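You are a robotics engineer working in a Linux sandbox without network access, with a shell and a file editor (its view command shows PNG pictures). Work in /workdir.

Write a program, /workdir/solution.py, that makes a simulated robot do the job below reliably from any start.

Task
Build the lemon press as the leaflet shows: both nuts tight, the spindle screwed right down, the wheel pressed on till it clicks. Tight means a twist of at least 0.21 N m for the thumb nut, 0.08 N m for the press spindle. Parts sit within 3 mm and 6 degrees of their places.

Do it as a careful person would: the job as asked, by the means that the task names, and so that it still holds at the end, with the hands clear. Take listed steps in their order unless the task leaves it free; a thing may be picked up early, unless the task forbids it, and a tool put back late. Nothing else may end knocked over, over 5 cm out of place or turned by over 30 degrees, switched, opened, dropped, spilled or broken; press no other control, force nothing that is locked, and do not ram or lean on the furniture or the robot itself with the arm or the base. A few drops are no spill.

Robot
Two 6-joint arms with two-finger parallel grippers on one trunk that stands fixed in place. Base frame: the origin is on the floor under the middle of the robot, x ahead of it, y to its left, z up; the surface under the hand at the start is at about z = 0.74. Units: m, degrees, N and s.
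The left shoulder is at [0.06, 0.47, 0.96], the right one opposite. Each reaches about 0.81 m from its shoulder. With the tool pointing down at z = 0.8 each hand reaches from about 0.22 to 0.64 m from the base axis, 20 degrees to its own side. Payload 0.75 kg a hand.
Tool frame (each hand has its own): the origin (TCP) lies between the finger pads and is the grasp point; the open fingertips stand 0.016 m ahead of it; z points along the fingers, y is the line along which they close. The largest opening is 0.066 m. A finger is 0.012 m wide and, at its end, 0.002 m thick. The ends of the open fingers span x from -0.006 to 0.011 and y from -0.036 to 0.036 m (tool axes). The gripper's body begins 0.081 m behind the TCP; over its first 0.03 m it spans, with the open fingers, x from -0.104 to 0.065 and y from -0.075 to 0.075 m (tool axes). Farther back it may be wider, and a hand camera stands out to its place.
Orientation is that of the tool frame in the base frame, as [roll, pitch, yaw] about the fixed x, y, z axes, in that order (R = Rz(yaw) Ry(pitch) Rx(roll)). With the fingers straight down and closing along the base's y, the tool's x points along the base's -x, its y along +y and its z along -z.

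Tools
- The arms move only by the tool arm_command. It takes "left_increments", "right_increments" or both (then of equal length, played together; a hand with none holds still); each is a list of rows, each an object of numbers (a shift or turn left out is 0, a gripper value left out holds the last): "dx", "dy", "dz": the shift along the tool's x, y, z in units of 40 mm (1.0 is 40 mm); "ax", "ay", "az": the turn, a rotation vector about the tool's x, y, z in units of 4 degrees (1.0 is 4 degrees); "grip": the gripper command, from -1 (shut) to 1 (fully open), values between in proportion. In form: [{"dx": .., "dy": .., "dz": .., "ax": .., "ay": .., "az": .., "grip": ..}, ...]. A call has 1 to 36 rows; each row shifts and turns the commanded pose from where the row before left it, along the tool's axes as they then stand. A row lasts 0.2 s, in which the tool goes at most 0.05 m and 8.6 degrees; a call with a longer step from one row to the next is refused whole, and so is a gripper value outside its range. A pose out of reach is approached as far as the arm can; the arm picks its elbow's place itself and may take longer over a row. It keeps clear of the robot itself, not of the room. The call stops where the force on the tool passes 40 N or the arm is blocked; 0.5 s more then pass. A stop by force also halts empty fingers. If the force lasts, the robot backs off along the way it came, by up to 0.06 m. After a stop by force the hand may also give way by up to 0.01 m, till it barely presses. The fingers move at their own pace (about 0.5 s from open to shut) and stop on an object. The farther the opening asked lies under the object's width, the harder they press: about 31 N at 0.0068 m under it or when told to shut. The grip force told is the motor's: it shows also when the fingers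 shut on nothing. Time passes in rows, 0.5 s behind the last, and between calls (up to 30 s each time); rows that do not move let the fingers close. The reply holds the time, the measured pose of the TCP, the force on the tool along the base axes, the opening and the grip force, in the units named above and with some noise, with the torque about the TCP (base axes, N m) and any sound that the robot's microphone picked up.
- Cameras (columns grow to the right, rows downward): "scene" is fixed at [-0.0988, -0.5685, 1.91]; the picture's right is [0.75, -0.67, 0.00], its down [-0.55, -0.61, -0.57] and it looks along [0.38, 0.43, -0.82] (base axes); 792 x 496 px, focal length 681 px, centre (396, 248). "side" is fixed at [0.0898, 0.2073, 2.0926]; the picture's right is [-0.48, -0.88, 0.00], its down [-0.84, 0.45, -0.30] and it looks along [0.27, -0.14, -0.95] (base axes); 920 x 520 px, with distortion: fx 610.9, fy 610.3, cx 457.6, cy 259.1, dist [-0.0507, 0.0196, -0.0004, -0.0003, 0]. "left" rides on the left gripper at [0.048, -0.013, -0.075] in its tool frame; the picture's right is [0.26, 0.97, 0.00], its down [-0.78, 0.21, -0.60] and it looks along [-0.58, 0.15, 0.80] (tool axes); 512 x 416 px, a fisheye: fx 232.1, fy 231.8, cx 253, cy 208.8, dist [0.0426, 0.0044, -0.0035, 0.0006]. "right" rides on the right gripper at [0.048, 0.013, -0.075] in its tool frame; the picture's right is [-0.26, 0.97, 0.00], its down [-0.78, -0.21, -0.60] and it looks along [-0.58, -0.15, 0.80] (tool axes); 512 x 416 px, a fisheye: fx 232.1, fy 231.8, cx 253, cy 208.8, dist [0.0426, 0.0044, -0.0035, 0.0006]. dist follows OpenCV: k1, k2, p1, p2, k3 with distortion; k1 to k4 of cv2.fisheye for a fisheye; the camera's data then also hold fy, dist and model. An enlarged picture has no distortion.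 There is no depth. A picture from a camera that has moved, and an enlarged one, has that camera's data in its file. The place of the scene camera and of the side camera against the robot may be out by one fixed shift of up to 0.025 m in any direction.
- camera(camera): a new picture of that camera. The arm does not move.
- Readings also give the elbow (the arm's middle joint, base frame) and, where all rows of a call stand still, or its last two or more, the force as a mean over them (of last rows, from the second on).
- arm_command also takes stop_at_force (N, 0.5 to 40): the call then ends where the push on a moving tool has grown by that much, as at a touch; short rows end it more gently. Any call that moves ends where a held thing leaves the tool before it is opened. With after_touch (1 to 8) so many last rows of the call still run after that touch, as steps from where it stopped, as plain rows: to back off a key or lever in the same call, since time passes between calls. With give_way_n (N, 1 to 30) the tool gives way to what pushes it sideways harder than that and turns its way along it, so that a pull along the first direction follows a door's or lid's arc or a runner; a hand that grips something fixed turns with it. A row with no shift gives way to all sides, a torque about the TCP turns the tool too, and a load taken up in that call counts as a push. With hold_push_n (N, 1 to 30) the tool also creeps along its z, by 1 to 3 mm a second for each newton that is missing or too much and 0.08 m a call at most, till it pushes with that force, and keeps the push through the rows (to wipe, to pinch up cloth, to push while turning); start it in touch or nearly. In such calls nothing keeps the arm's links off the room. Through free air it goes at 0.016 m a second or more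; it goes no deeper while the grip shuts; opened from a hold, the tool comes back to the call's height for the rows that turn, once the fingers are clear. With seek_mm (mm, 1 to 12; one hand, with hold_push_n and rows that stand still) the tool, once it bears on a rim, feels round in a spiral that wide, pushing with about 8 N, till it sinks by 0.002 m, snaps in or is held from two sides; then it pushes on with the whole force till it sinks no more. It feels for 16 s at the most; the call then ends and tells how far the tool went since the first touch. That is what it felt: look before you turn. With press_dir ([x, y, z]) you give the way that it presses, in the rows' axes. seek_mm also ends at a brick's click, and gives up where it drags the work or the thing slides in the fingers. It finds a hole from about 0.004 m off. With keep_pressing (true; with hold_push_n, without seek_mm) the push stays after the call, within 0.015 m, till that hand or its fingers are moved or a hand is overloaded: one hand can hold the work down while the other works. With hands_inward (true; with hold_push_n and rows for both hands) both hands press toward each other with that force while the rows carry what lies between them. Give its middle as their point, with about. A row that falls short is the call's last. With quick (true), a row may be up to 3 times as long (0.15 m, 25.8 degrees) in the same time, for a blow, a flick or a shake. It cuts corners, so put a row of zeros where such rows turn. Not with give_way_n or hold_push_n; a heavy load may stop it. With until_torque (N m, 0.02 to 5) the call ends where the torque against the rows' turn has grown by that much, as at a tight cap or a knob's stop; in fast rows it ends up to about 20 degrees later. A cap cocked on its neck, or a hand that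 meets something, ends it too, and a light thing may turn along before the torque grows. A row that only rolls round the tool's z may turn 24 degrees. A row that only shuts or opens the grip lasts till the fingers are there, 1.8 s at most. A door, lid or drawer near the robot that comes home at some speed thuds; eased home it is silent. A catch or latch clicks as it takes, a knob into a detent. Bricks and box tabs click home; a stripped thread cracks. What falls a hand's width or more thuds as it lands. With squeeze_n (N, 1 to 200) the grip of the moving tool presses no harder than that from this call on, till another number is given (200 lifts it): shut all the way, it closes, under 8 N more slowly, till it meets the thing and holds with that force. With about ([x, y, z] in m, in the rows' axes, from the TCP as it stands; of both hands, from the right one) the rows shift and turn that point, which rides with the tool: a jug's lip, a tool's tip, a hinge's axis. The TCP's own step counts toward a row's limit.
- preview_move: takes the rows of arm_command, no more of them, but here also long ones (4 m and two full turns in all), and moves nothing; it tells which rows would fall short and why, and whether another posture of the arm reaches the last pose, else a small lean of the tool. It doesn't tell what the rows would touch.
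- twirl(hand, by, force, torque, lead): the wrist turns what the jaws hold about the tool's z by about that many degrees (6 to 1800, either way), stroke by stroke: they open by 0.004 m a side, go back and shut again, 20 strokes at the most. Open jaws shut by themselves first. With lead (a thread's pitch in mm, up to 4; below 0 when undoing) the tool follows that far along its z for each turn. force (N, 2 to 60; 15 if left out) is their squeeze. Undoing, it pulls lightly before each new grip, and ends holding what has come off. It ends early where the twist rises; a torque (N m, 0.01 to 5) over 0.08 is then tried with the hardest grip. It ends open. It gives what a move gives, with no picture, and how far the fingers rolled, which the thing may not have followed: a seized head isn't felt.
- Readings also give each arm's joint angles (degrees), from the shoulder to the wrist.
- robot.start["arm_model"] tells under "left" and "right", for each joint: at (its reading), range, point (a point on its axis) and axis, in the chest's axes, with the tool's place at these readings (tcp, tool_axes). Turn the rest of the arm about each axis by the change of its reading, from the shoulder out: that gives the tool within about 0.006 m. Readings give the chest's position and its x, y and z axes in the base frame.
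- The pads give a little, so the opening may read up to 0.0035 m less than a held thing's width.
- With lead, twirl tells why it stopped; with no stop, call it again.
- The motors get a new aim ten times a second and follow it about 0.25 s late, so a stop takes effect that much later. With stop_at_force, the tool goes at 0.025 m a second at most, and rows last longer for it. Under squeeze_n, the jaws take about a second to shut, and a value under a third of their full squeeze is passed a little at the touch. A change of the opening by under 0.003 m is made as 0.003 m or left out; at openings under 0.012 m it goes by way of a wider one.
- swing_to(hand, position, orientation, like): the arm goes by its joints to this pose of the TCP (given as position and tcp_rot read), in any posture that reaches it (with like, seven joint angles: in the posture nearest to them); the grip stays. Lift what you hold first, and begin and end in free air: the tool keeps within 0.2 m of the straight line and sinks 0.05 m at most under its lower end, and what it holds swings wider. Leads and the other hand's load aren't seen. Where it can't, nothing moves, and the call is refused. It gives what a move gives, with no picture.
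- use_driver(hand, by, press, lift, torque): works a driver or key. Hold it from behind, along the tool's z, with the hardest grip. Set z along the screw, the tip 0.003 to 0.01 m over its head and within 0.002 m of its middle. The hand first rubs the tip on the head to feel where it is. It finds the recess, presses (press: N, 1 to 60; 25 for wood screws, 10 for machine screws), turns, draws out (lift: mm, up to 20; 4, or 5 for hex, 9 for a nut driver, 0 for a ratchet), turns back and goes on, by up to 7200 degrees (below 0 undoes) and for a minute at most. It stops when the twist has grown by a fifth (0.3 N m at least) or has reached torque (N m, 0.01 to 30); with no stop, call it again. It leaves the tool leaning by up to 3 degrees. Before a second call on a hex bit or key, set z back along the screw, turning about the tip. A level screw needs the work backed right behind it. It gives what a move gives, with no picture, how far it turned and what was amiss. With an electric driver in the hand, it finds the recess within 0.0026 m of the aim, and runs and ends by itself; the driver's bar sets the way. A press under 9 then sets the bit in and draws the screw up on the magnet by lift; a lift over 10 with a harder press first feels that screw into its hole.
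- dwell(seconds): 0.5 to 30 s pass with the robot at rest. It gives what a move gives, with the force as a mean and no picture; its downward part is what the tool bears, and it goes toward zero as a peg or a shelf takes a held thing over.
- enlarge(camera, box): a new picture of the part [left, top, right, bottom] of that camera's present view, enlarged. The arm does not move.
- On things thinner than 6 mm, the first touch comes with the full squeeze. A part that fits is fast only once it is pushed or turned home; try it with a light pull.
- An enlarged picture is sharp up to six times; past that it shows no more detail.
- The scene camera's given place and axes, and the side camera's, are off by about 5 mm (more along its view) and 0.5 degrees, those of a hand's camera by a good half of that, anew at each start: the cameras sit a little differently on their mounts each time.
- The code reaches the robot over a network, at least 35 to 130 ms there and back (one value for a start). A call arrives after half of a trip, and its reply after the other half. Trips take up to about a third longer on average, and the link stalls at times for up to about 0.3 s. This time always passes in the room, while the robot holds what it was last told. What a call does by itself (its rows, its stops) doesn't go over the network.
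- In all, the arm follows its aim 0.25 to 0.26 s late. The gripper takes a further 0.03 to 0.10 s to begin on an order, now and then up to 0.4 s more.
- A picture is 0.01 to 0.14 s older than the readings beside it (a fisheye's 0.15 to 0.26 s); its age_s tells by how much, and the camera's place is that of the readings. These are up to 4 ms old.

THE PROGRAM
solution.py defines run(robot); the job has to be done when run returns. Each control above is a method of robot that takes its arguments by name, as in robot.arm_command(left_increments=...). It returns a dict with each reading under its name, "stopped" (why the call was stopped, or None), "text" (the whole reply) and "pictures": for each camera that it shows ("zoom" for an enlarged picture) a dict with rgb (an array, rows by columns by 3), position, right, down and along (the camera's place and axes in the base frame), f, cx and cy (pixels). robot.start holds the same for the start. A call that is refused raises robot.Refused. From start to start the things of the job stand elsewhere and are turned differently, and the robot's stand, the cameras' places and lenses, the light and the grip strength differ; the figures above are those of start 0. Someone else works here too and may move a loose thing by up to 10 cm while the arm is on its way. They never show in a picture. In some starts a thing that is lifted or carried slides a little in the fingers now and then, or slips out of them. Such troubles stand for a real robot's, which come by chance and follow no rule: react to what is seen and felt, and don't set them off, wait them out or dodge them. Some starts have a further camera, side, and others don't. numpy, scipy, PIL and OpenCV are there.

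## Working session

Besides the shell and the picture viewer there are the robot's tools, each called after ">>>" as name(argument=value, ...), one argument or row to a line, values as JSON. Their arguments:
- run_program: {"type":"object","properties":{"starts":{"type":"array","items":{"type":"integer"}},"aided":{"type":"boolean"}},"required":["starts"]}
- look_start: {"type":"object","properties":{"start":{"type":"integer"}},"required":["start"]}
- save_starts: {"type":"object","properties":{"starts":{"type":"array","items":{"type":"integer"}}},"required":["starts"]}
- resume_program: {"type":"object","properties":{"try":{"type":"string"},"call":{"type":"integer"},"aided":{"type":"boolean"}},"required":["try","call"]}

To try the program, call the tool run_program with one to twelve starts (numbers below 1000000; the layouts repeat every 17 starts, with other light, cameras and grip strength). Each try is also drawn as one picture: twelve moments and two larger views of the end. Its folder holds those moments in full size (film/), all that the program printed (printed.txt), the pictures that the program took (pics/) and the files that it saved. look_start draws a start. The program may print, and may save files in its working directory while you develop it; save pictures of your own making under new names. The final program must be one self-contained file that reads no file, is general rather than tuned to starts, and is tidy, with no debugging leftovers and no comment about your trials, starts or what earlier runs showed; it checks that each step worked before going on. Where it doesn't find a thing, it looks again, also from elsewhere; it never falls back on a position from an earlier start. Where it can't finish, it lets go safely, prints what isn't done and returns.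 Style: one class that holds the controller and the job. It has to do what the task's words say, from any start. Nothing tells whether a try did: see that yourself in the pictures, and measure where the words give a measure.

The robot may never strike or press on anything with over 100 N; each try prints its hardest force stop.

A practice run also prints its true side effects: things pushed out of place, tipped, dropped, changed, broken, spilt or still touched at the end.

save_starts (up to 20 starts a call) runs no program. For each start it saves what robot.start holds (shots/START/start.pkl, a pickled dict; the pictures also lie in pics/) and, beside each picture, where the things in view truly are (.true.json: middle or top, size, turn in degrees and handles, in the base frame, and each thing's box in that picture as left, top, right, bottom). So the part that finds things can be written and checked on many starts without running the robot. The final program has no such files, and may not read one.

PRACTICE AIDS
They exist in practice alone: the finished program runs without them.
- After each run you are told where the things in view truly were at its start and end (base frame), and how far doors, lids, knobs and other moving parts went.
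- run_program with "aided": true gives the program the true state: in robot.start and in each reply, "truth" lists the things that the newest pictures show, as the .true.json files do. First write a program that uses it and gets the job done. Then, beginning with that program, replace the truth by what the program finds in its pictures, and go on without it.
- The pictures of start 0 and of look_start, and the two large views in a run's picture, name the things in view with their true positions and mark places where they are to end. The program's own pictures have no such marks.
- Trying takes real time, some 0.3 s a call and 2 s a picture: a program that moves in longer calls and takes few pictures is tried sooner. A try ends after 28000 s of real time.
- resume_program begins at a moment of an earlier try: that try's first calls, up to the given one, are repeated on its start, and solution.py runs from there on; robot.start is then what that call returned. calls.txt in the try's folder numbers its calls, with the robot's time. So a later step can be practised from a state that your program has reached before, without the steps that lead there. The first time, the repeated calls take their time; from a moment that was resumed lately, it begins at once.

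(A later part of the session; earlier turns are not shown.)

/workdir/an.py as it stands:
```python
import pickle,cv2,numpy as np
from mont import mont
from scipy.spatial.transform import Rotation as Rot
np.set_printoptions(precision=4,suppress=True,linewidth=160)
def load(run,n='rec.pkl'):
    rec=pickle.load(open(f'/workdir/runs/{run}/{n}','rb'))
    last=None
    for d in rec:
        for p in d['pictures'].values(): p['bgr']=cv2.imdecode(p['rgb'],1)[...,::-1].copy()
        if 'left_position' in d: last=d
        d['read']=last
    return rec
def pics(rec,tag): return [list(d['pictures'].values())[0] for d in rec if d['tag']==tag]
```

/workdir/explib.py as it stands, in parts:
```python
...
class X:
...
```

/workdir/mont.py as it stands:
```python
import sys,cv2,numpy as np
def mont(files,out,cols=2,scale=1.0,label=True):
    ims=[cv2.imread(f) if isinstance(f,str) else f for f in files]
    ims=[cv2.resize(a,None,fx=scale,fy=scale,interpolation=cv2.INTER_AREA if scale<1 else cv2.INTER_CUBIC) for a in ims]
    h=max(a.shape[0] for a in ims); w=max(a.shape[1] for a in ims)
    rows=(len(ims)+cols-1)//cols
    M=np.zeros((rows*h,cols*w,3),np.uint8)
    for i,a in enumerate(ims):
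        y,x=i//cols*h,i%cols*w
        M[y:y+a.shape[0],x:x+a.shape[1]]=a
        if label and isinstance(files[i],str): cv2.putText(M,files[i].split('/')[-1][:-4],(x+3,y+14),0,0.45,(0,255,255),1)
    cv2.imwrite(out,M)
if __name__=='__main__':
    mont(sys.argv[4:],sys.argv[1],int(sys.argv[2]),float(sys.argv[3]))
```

View /workdir/v/a.png

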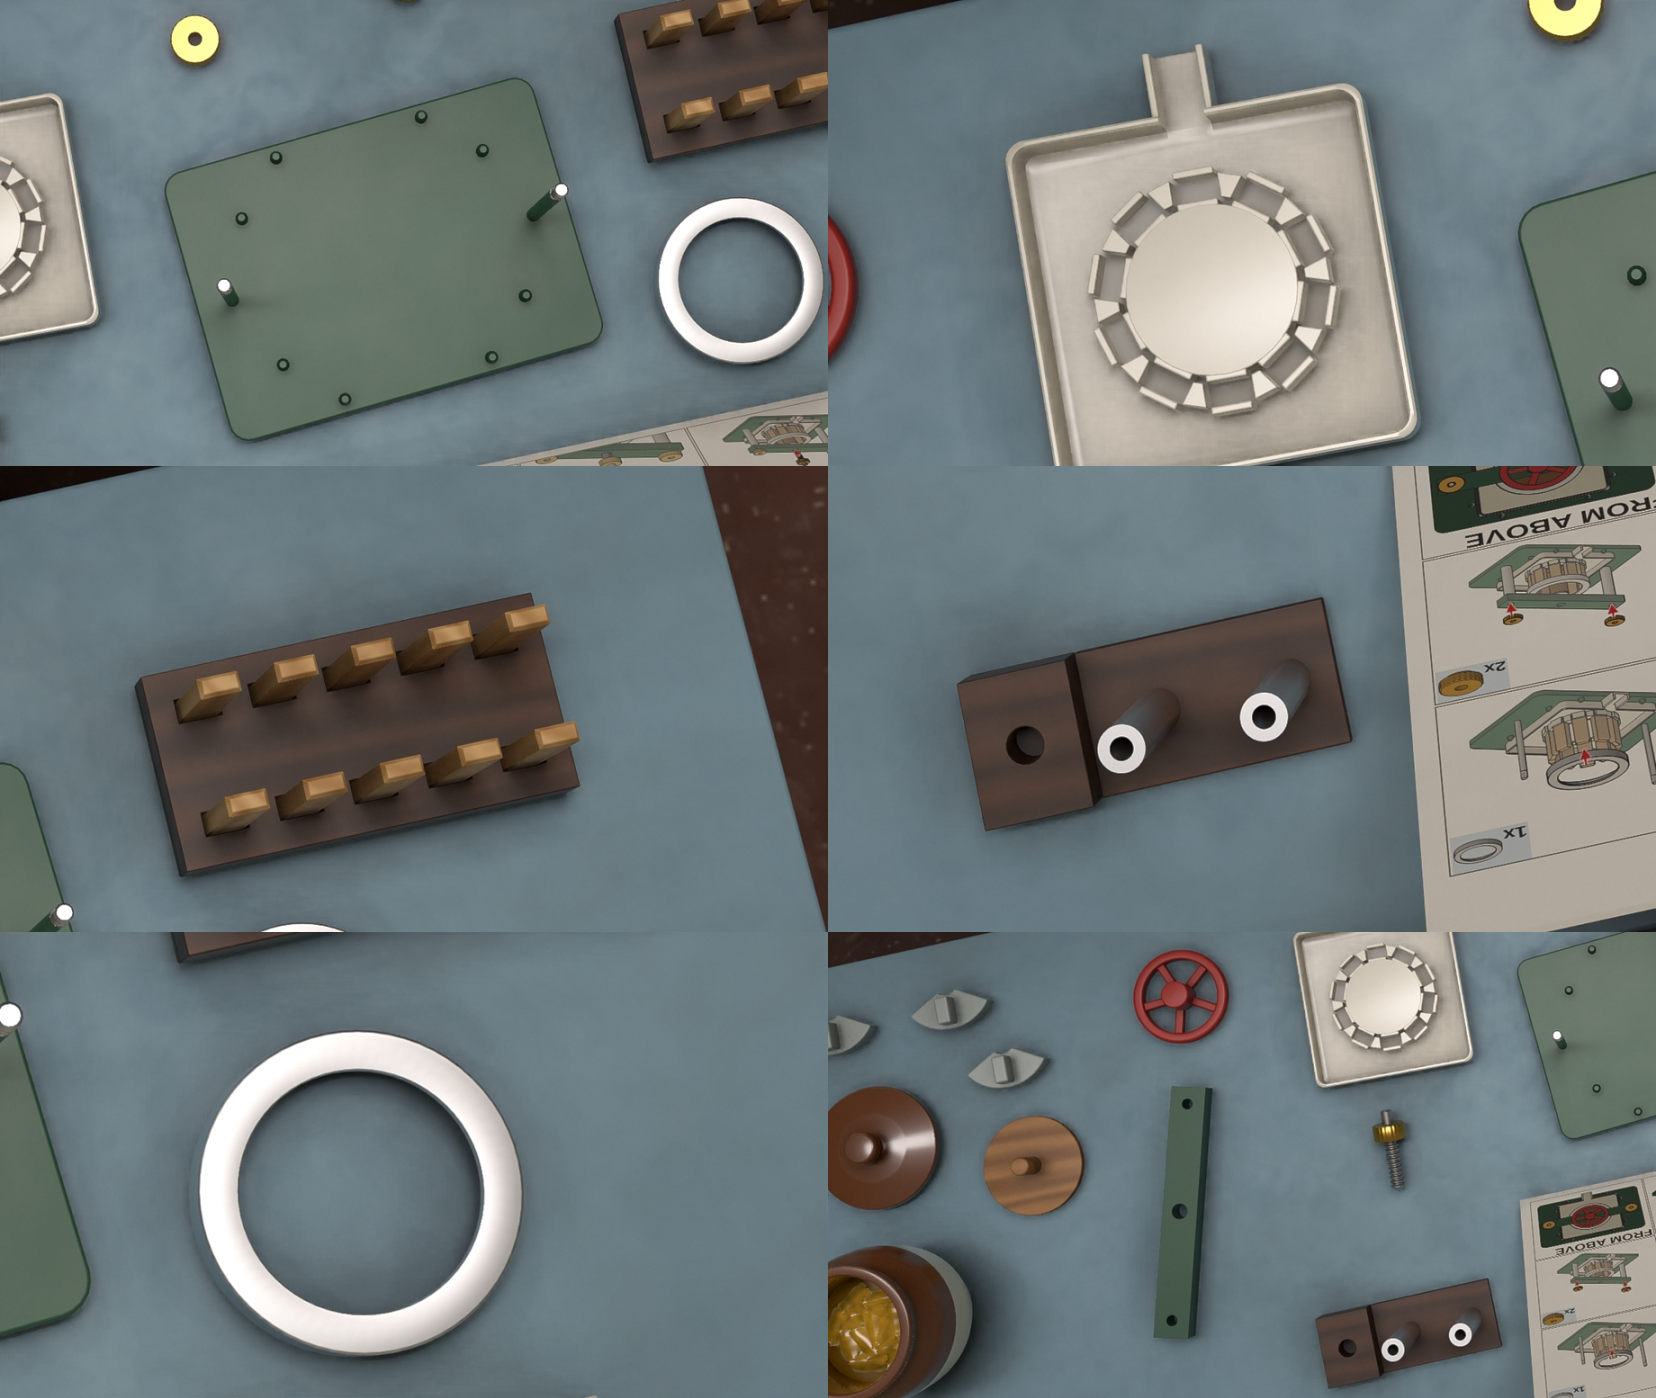

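View /workdir/v/b.png

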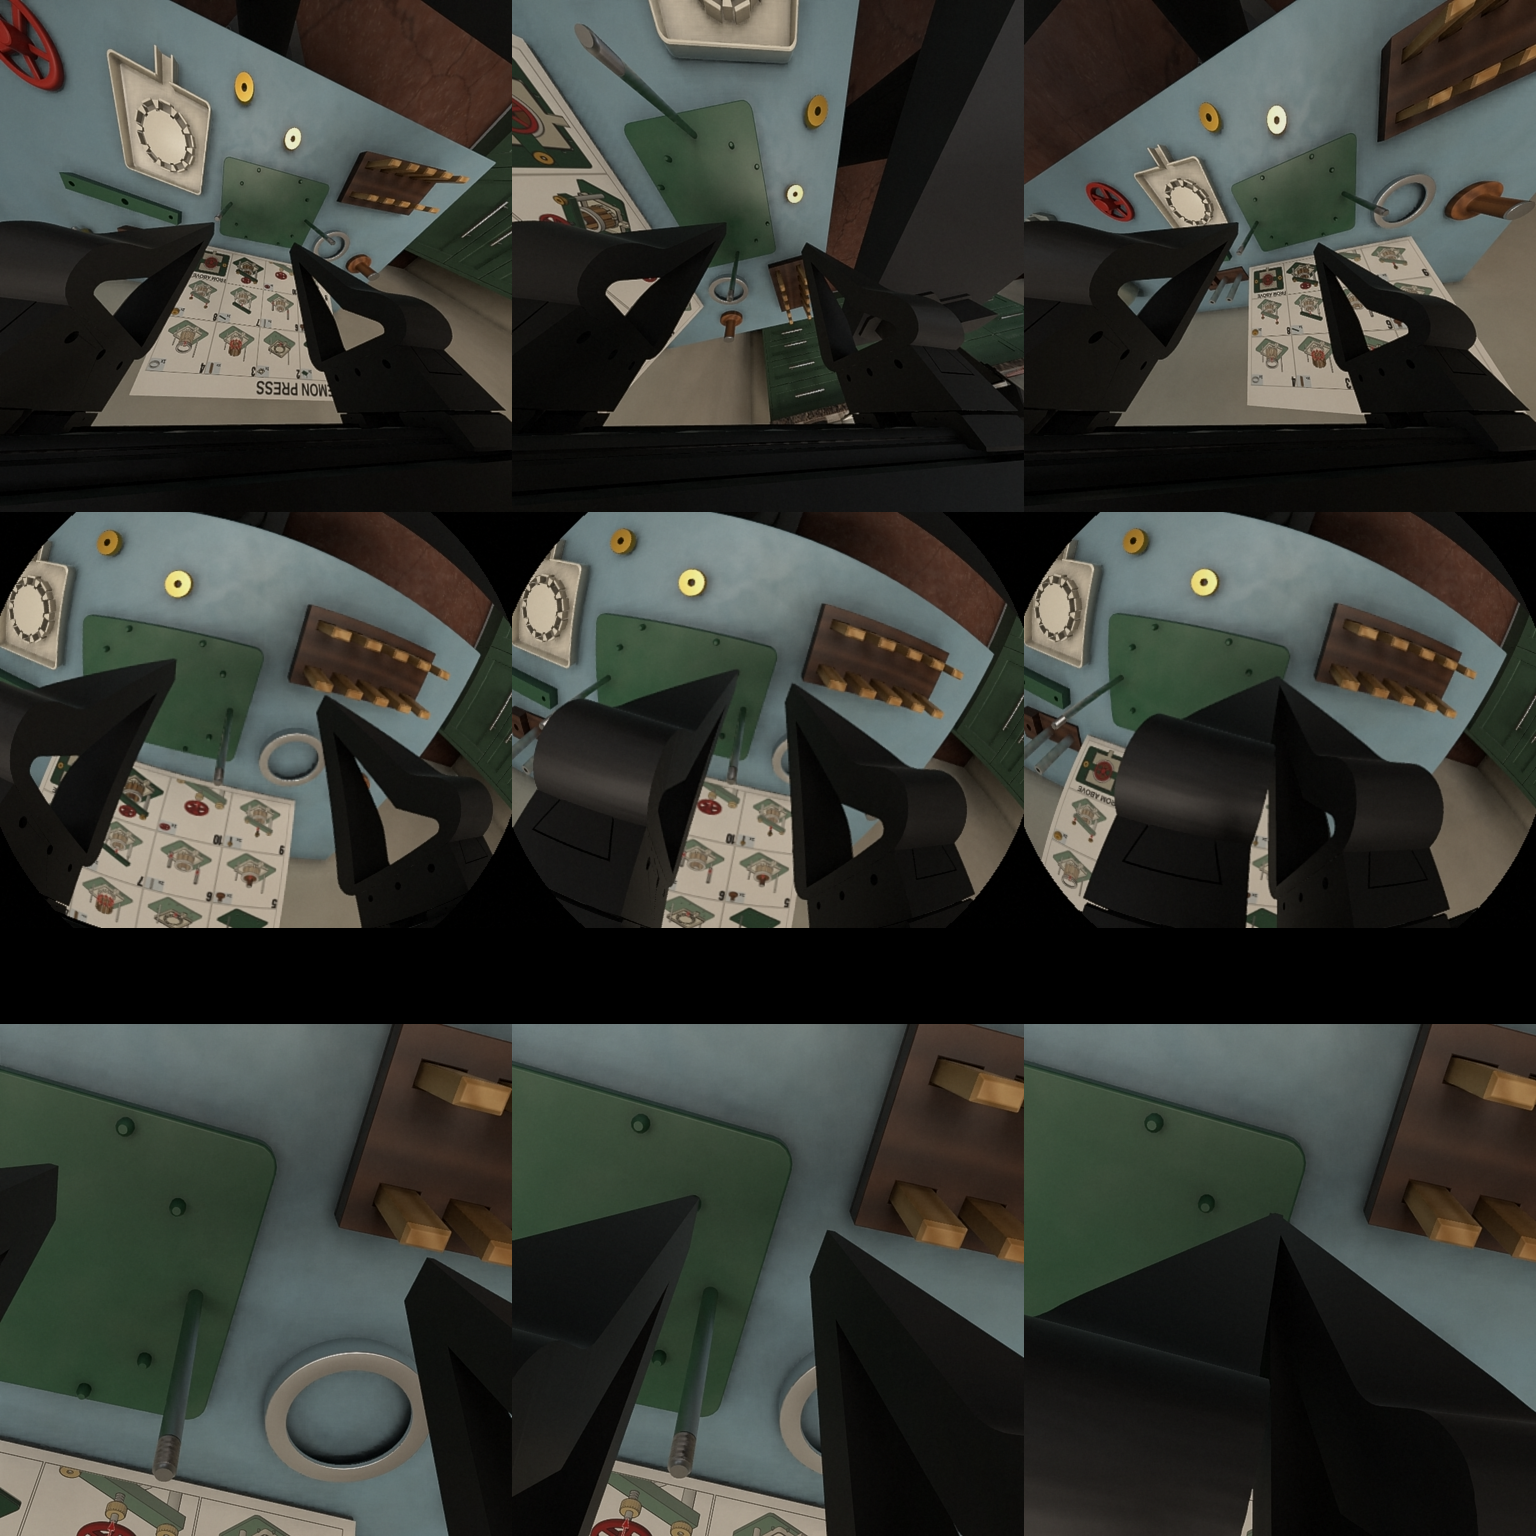

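View /workdir/v/c.png

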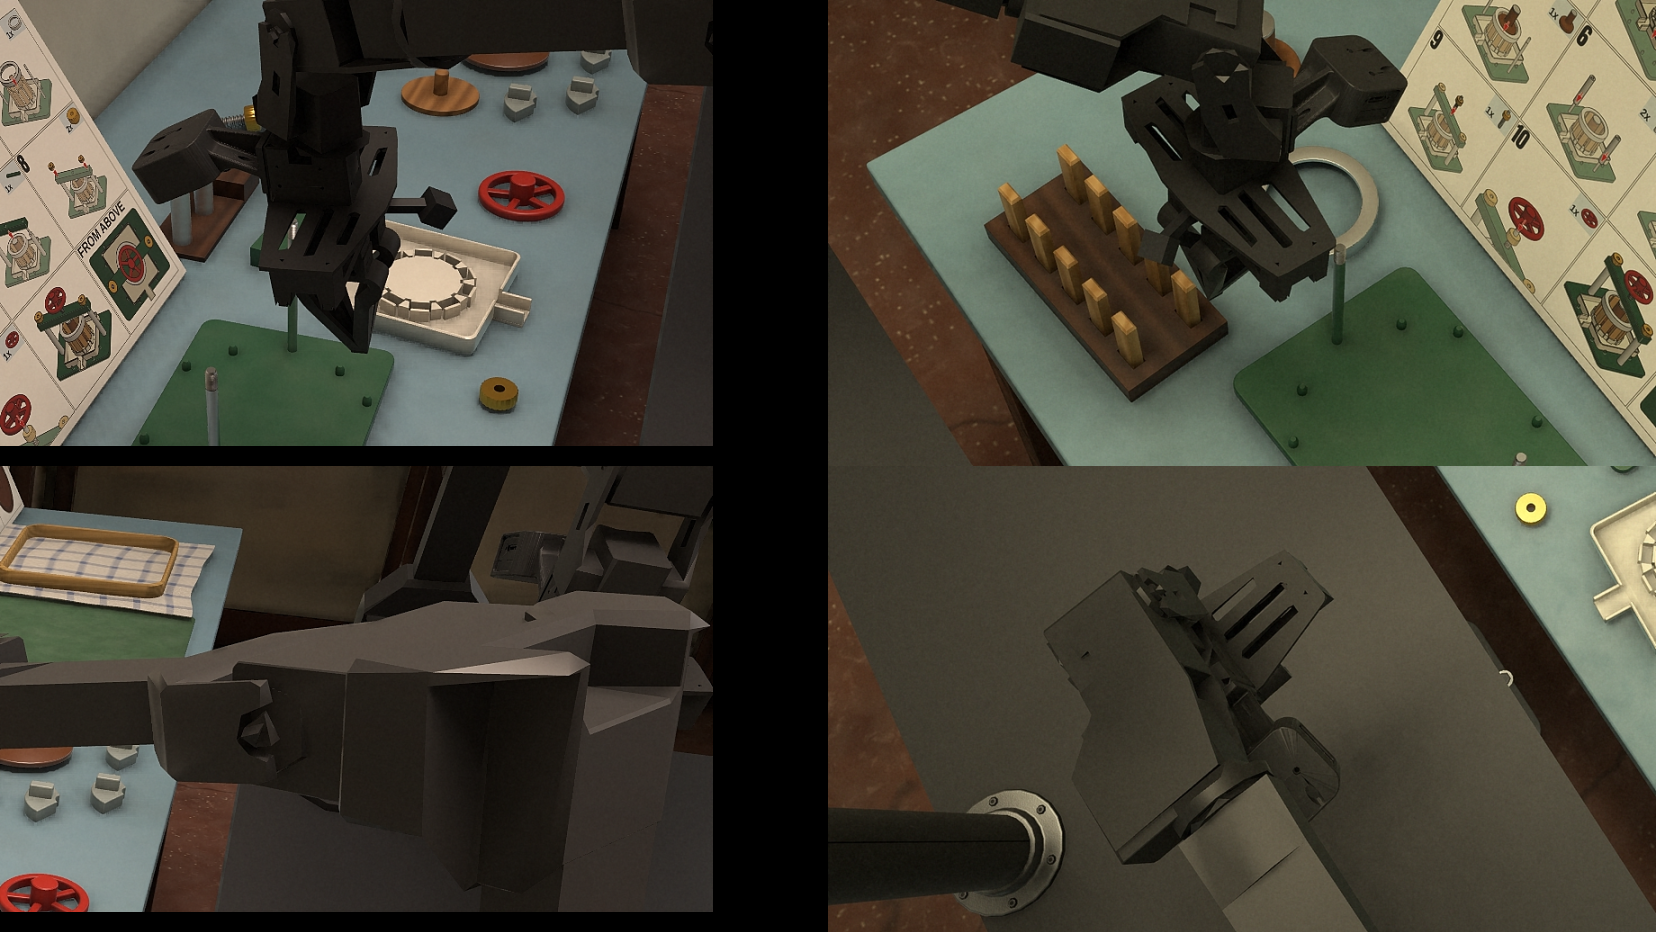

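```bash
cd /workdir; cat >> an.py <<'EOF'
def proj(p,P):
    d=np.asarray(P,float)-p['position']; x,y,z=d@p['right'],d@p['down'],d@p['along']
    if p.get('model')=='fisheye':
        r=np.hypot(x,y)+1e-12; t=np.arctan2(r,z); k=p['dist']; td=t*(1+k[0]*t**2+k[1]*t**4+k[2]*t**6+k[3]*t**8)
        return np.stack([p['cx']+p['f']*x/r*td,p['cy']+p['fy']*y/r*td],-1)
    return np.stack([p['cx']+p['f']*x/z,p['cy']+p['f']*y/z],-1)
def rect(p,c,yaw,z,hx,hy,res,grid=0.01):
    u=np.arange(-hx,hx+1e-9,res); v=np.arange(hy,-hy-1e-9,-res); U,V=np.meshgrid(u,v); a=np.radians(yaw)
    P=np.stack([c[0]+U*np.cos(a)-V*np.sin(a),c[1]+U*np.sin(a)+V*np.cos(a),U*0+z],-1)
    m=proj(p,P).astype(np.float32); im=cv2.remap(p['bgr'],m[...,0],m[...,1],cv2.INTER_CUBIC)
    if grid:
        o=im.copy()
        for g in np.arange(-30,31)*grid:
            x=int(round((g+hx)/res)); y=int(round((hy-g)/res)); col=(0,0,255) if abs(g)<1e-6 else (0,255,255)
            cv2.line(o,(x,0),(x,im.shape[0]),col,1); cv2.line(o,(0,y),(im.shape[1],y),col,1)
        im=cv2.addWeighted(im,0.75,o,0.25,0)
    return im
def unproj(p,uv,z):
    d=p['along']+p['right']*(uv[0]-p['cx'])/p['f']+p['down']*(uv[1]-p['cy'])/p['f']
    return p['position']+d*(z-p['position'][2])/d[2]
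EOF
python3 -c "
from an import *
r=load('004_start5')
p=pics(r,'side_pan')[0]
c=unproj(p,((1212-828)/0.9,288/0.9),0.755); print(c)
cv2.imwrite('v/a.png',rect(p,c,-92,0.755,0.075,0.10,0.000125)[180:,:])
p=pics(r,'side_base')[0]
c=unproj(p,(384/0.9,258/0.9),0.75); print(c)
cv2.imwrite('v/b.png',rect(p,c,-87,0.75,0.125,0.09,0.0002))
"
```

```text
[ 0.3795 -0.2029  0.755 ]
[0.4512 0.0351 0.75  ]
```

View /workdir/v/a.png

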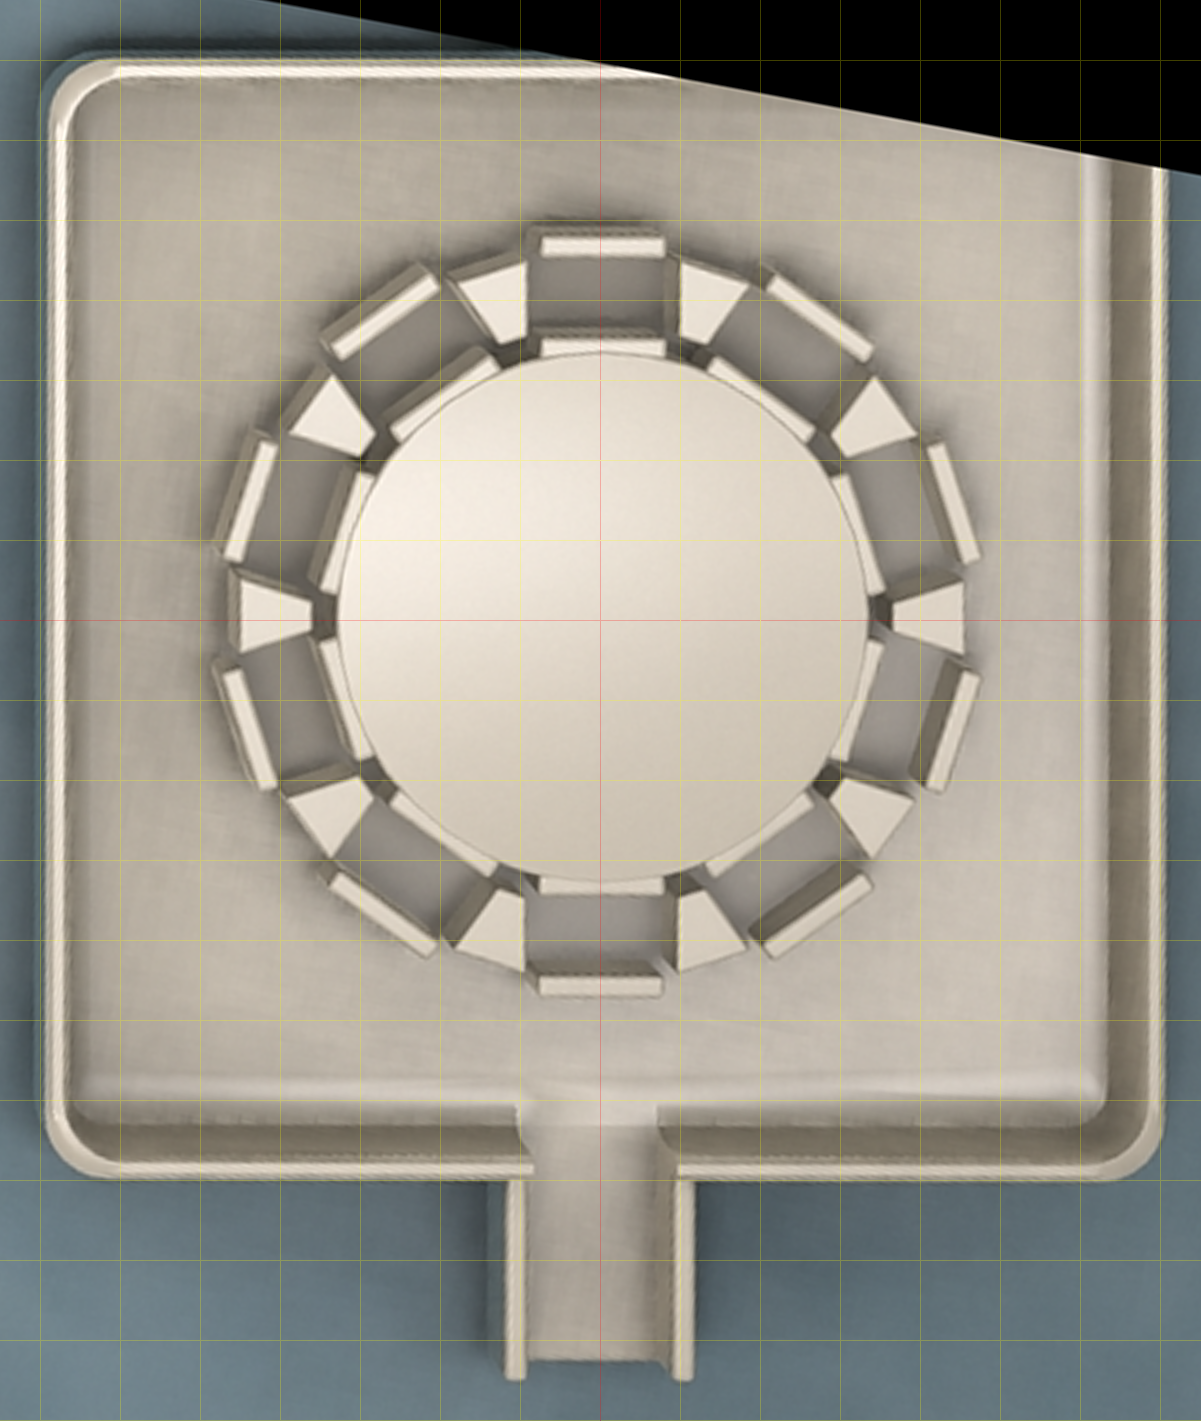

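View /workdir/v/b.png

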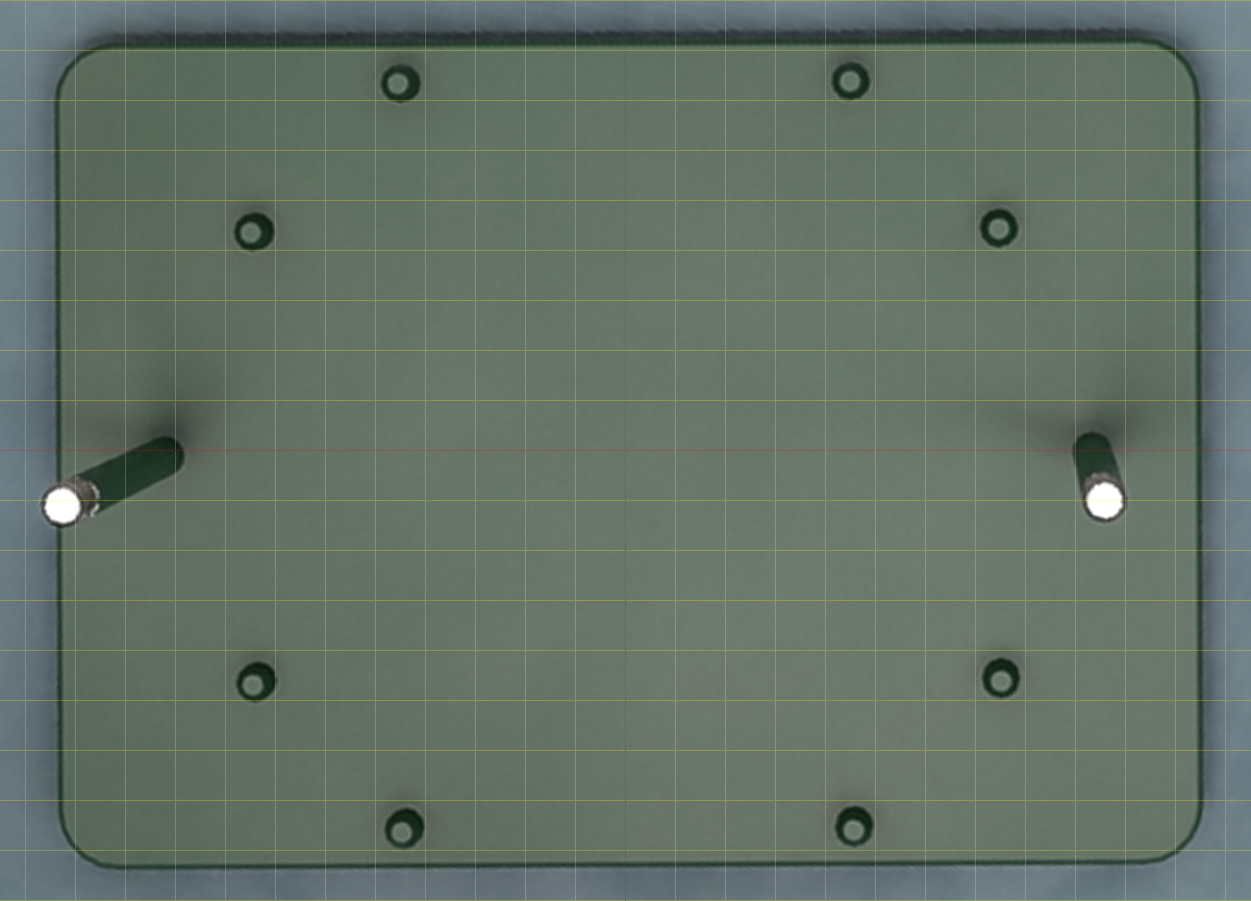

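```bash
cd /workdir
cat > dims.py <<'EOF'
# offline: parametric edge model fit (mm units)
from an import *
from scipy.optimize import least_squares
class M:
    def __init__(s): s.P=[];s.T=[];s.g=[];s.R=[];s.S=[]
    def line(s,a,b,n,g):
        a=np.array(a,float);b=np.array(b,float);t=(np.arange(n)+.5)/n*.9+.05
        s.P.append(a+np.outer(t,b-a));s.T.append(np.tile((b-a)/np.linalg.norm(b-a),(n,1)));s.g+= [g]*n
    def circle(s,c,r,z,n,g,a0=0,a1=360):
        a=np.radians(a0+(np.arange(n)+.5)/n*(a1-a0))
        s.P.append(np.c_[c[0]+r*np.cos(a),c[1]+r*np.sin(a),a*0+z]);s.T.append(np.c_[-np.sin(a),np.cos(a),a*0]);s.g+=[g]*n
    def poly(s,pts,z,n,g):
        for i in range(len(pts)): s.line([*pts[i-1],z],[*pts[i],z],n,g)
    def rrect(s,hx,hy,r,z,n,g,c=(0,0)):
        for sx in(1,-1):
            s.line([c[0]+sx*hx,c[1]-hy+r,z],[c[0]+sx*hx,c[1]+hy-r,z],n,g); s.line([c[0]-hx+r,c[1]+sx*hy,z],[c[0]+hx-r,c[1]+sx*hy,z],n,g)
        if r>0:
            for k,(sx,sy) in enumerate([(1,1),(-1,1),(-1,-1),(1,-1)]): s.circle((c[0]+sx*(hx-r),c[1]+sy*(hy-r)),r,z,3,g+'c',90*k,90*k+90)
    def round(s,c,r,z0,z1,n,g): s.R.append((c,r,z0,z1,n,g))
    def prism(s,pts,z0,z1,e=0.3):
        pts=np.array(pts,float); d=np.roll(pts,-1,0)-pts; n=np.c_[d[:,1],-d[:,0]]; n/=np.linalg.norm(n,axis=1)[:,None]
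        n*=np.sign(((pts-pts.mean(0))*n).sum(1))[:,None]
        s.S.append((np.r_[np.c_[n,n[:,0]*0],[[0,0,1],[0,0,-1]]],np.r_[(n*pts).sum(1),z1,-z0]-e))
    def box(s,c,hx,hy,z0,z1,a=0,e=0.3): s.prism(rectpts(c,hx,hy,a),z0,z1,e)
    def cyl(s,c,r,z0,z1,e=0.2):
        a=np.arange(20)*np.pi/10; s.prism(np.c_[c[0]+r*np.cos(a),c[1]+r*np.sin(a)],z0,z1,e)
    def pts(s,eye):
        P=list(s.P);T=list(s.T);g=list(s.g)
        for c,r,z0,z1,n,gg in s.R:
            d=eye[:2]-c; a=np.arctan2(d[1],d[0]); b=np.arccos(min(1,r/np.hypot(*d))); z=z0+(np.arange(n)+.5)/n*(z1-z0)
            for sg in(1,-1):
                P.append(np.c_[z*0+c[0]+r*np.cos(a+sg*b),z*0+c[1]+r*np.sin(a+sg*b),z]);T.append(np.tile([0,0,1.],(n,1)));g+=[gg]*n
        return np.vstack(P),np.vstack(T),np.array(g)
    def vis(s,P,eye):
        ok=np.ones(len(P),bool); D=eye-P
        for N,d in s.S:
            a=d-P@N.T; b=D@N.T; t=a/np.where(np.abs(b)<1e-9,1e-9,b)
            ok&=~(np.maximum(np.where(b<0,t,-9).max(1),0)<np.minimum(np.where(b>=0,t,9).min(1),1))
        return ok
def rectpts(c,hx,hy,a=0):
    a=np.radians(a); R=np.array([[np.cos(a),-np.sin(a)],[np.sin(a),np.cos(a)]])
    return np.array([[hx,hy],[-hx,hy],[-hx,-hy],[hx,-hy]])@R.T+c
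def camT(p):
    T=np.eye(4); R=np.c_[p['right'],p['down'],p['along']]; u,_,v=np.linalg.svd(R); T[:3,:3]=u@v; T[:3,3]=p['position']*1000; return T
def projc(p,P):
    return proj(dict(p,position=np.zeros(3),right=np.eye(3)[0],down=np.eye(3)[1],along=np.eye(3)[2]),P)
def objT(x,y,yaw,z=740):
    T=np.eye(4);T[:3,:3]=Rot.from_euler('z',yaw,degrees=True).as_matrix();T[:3,3]=x,y,z;return T
def dT(v):
    T=np.eye(4);T[:3,:3]=Rot.from_rotvec(v[3:]).as_matrix();T[:3,3]=v[:3];return T
def ap(T,P): return P@T[:3,:3].T+T[:3,3]
def profiles(p,m,T,R,step=1.0):
    eye=np.linalg.inv(T)[:3,3]; P,t,g=m.pts(eye); ok=m.vis(P,eye)
    Pc=ap(T,P); dist=np.linalg.norm(Pc,axis=1); d=Pc/dist[:,None]; n=np.cross(d,t@T[:3,:3].T); sn=np.linalg.norm(n,axis=1); ok&=sn>0.15; n/=sn[:,None]+1e-12; tt=np.cross(n,d)
    uv=projc(p,d); px=1e-4/np.linalg.norm(projc(p,d+1e-4*n)-uv,axis=1)*step
    H,W=p['bgr'].shape[:2]; ok&=(uv[:,0]>3)&(uv[:,0]<W-4)&(uv[:,1]>3)&(uv[:,1]<H-4)&(d[:,2]>.1)
    k=np.arange(-R-1,R+2)
    if 'I' not in p: p['I']=cv2.GaussianBlur(np.log(p['bgr'].astype(np.float32)+25),(0,0),0.7)
    pr=0
    for o in(-1.5,0,1.5):
        q=projc(p,d[:,None]+px[:,None,None]*(k[None,:,None]*n[:,None]+o*tt[:,None])).astype(np.float32)
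        pr=pr+cv2.remap(p['I'],q[...,0],q[...,1],cv2.INTER_LINEAR,borderMode=cv2.BORDER_REPLICATE)/3
    G=np.linalg.norm(pr[:,2:]-pr[:,:-2],axis=2)/2
    if 'mask' in p:
        q=np.clip(uv,0,[W-1,H-1]).astype(int); ok&=~p['mask'][q[:,1],q[:,0]]
    return P,ok,d,n,px,G,dist,g
def match(p,m,T,R,sig):
    P,ok,d,n,px,G,dist,g=profiles(p,m,T,R)
    k=np.arange(-R,R+1); pk=np.zeros_like(G,bool); pk[:,1:-1]=(G[:,1:-1]>=G[:,:-2])&(G[:,1:-1]>G[:,2:])
    sc=pk*np.minimum(G,0.3)*np.exp(-.5*(k/sig)**2); j=np.clip(sc.argmax(1),1,2*R-1); i=np.arange(len(j))
    a,b,c=G[i,j-1],G[i,j],G[i,j+1]; off=k[j]+np.clip(.5*(a-c)/np.minimum(a-2*b+c,-1e-9),-.5,.5)
    ok&=(b>0.02)&pk[i,j]
    return ok,n-(off*px)[:,None]*d,px,np.minimum(b/0.08,1),g
def coarse(p,m,T,rad,yaws=(0,),step=2):
    I=cv2.GaussianBlur(np.log(p['bgr'].astype(np.float32)+25),(0,0),step*.8); gx=cv2.Sobel(I,-1,1,0)/8; gy=cv2.Sobel(I,-1,0,1)/8
    A=np.arange(8)*np.pi/8; G=np.stack([np.minimum(np.linalg.norm(gx*np.cos(a)+gy*np.sin(a),axis=2)*step,0.12) for a in A]); G-=G.min(0)
    if 'mask' in p: G[:,p['mask']]=0
    H,W=I.shape[:2]; best=(-1,); o=np.arange(-rad,rad+1,step); U,V=[a.ravel() for a in np.meshgrid(o,o)]
    for y in yaws:
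        T1=T@objT(0,0,y,0); eye=np.linalg.inv(T1)[:3,3]; P,t,g=m.pts(eye); ok=m.vis(P,eye); P=P[ok];t=t[ok]
        if len(P)>250: i=np.linspace(0,len(P)-1,250).astype(int);P=P[i];t=t[i]
        uv=projc(p,ap(T1,P)); e=projc(p,ap(T1,P+.1*t))-uv; b=np.round(np.arctan2(e[:,0],-e[:,1])/np.pi*8).astype(int)%8
        sc=G[b[:,None],np.clip(uv[:,1:]+V+.5,0,H-1).astype(int),np.clip(uv[:,:1]+U+.5,0,W-1).astype(int)].mean(0); j=sc.argmax()
        if sc[j]>best[0]: best=(sc[j],T1,U[j],V[j])
    _,T1,u,v=best; c=T1[:3,3]; J=np.stack([(projc(p,c+e)-projc(p,c)) for e in np.eye(3)],1); T1=T1.copy(); T1[:3,3]+=np.linalg.pinv(J)@[u,v]
    return T1
def bundle(fn,dims,free,views,sched=((8,5),(5,2.5),(4,2),(3,1.5),(3,1.5)),prior=(20,20,20,.01,.01,.1),quiet=False):
    """views: list of [p,T(obj->cam)]"""
    dims=dict(dims); T0=[v[1].copy() for v in views]; X=np.zeros((len(views),6)); prior=np.array(prior); d0=np.array([dims[k] for k in free],float)
    for R,sig in sched:
        m=fn(dims); mt=[match(p,m,T,R,sig) for p,T in views]; ms=[fn({**dims,k:dims[k]+.01}) for k in free]; nf=len(free)
        blocks=[]
        for (p,T),(ok,n,px,w,g) in zip(views,mt):
            eye=np.linalg.inv(T)[:3,3]; P=m.pts(eye)[0]; Pc=ap(T,P); sc=1/(np.linalg.norm(Pc,axis=1)*px); no=n@T[:3,:3]*sc[:,None]
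            J=np.c_[np.array([((mm.pts(eye)[0]-P)*no).sum(1)/.01 for mm in ms]).reshape(nf,len(P)).T,no,np.cross(P,no)]
            blocks.append((J[ok],((n*Pc).sum(1)*sc)[ok],w[ok],g[ok],(1/sc)[ok]))
        x=np.zeros(nf+6*len(views))
        for it in range(8):
            A=np.diag(np.r_[np.ones(nf)/4,np.tile(1/prior**2,len(views))]); b=-A@np.r_[np.array([dims[k] for k in free])-d0,X.ravel()]
            for i,(J,r,w,g,_) in enumerate(blocks):
                ix=np.r_[np.arange(nf),nf+6*i+np.arange(6)].astype(int); e=r+J@x[ix]; W=w/(1+(e/max(.5,sig*(.7**it)))**2)**2
                A[np.ix_(ix,ix)]+=J.T@(J*W[:,None]); b[ix]-=J.T@(W*r)
            x=np.linalg.solve(A,b)
        for k,v in zip(free,x): dims[k]+=v
        X+=x[nf:].reshape(-1,6)
        for i,v in enumerate(views): v[1]=v[1]@dT(x[nf+6*i:nf+6*i+6])
    sd=np.sqrt(np.diag(np.linalg.inv(A)))
    if not quiet:
        print(' '.join(f'{k}={dims[k]:.2f}({s:.2f})' for k,s in zip(free,sd)))
        print('rms',[round(float(np.median(np.abs(b[1]))),2) for b in blocks],[len(b[1]) for b in blocks])
    return dims
def draw(p,m,T,scale=1,crop=True):
    eye=np.linalg.inv(T)[:3,3]; P,t,g=m.pts(eye); ok=m.vis(P,eye); uv=projc(p,ap(T,P[ok]))
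    im=cv2.resize(p['bgr'],None,fx=scale,fy=scale,interpolation=cv2.INTER_CUBIC); uv=(uv+.5)*scale-.5
    im=np.clip(255*(im/255.)**.75,0,255).astype(np.uint8)
    for u in uv: cv2.circle(im,(int(u[0]*16),int(u[1]*16)),14,(255,0,255),-1,cv2.LINE_AA,4)
    if crop:
        a=np.maximum(uv.min(0)-15,0).astype(int);b=(uv.max(0)+15).astype(int); im=im[a[1]:b[1],a[0]:b[0]]
    return im
def truth(rec,name): return [t for t in rec[0]['truth'] if t['name']==name]
def base(d):
    m=M(); m.rrect(115,83,d['rc'],d['h'],20,'top'); m.rrect(115,83,d['rc'],d['b'],20,'bot')
    m.prism([(115,75),(107,83),(-107,83),(-115,75),(-115,-75),(-107,-83),(107,-83),(115,-75)],0,d['h'])
    for sx in(1,-1):
        for sy in(1,-1):
            for c in((sx*d['pa'],sy*d['pb']),(sx*d['pb'],sy*d['pa'])):
                m.circle(c,d['pr'],d['ph'],8,'pegb'); m.circle(c,d['pt'],d['pz'],8,'pegt'); m.round(c,d['pr'],d['ph'],d['ph']+4,2,'pegs'); m.cyl(c,d['pr'],0,d['ph']+4); m.cyl(c,d['pt'],0,d['pz'])
        c=(sx*d['rx'],0); m.round(c,d['rr'],15,118,14,'rod'); m.round(c,d['tr'],124,134,4,'thr'); m.circle(c,d['rt'],d['rz'],12,'rtop'); m.cyl(c,d['rr']-.3,0,136)
    return m
BASE=dict(rc=12,h=10,b=0.5,pa=45,pb=74.7,pr=3.8,ph=10,pt=2,pz=17,rx=93,rr=3.7,tr=3.9,rt=3.2,rz=137)
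RUNS=['004_start5','004_start9','004_start13']
EOF
cat > t1.py <<'EOF'
from dims import *
views=[]
for run in RUNS:
    r=load(run); t=truth(r,'press base')[0]
    for c in('side','scene'):
        p=pics(r,c+'_base')[0]; T=np.linalg.inv(camT(p))@objT(t['centre'][0]*1e3,t['centre'][1]*1e3,t['yaw'])
        views.append([p,coarse(p,base(BASE),T,110,(-1,0,1),3)])
bundle(base,BASE,[],views)
d=bundle(base,BASE,list(BASE),views)
mont([draw(p,base(d),T,1.6) for p,T in views[1:4:2]],'v/a.png',2)
EOF
time python3 t1.py
```

```text
rms [0.64, 0.33, 0.21, 0.5, 0.3, 0.37] [308, 303, 348, 318, 354, 321]
rc=11.66(0.37) h=10.08(0.89) b=-0.23(0.92) pa=45.23(0.04) pb=74.88(0.05) pr=3.73(0.04) ph=10.46(0.90) pt=1.69(0.05) pz=18.05(0.89) rx=93.46(0.06) rr=3.91(0.04) tr=3.97(0.06) rt=2.94(0.06) rz=136.07(0.90)
rms [0.22, 0.12, 0.14, 0.18, 0.14, 0.11] [290, 303, 349, 310, 355, 322]
real	0m4.046s
user	0m3.712s
sys	0m0.378s
```

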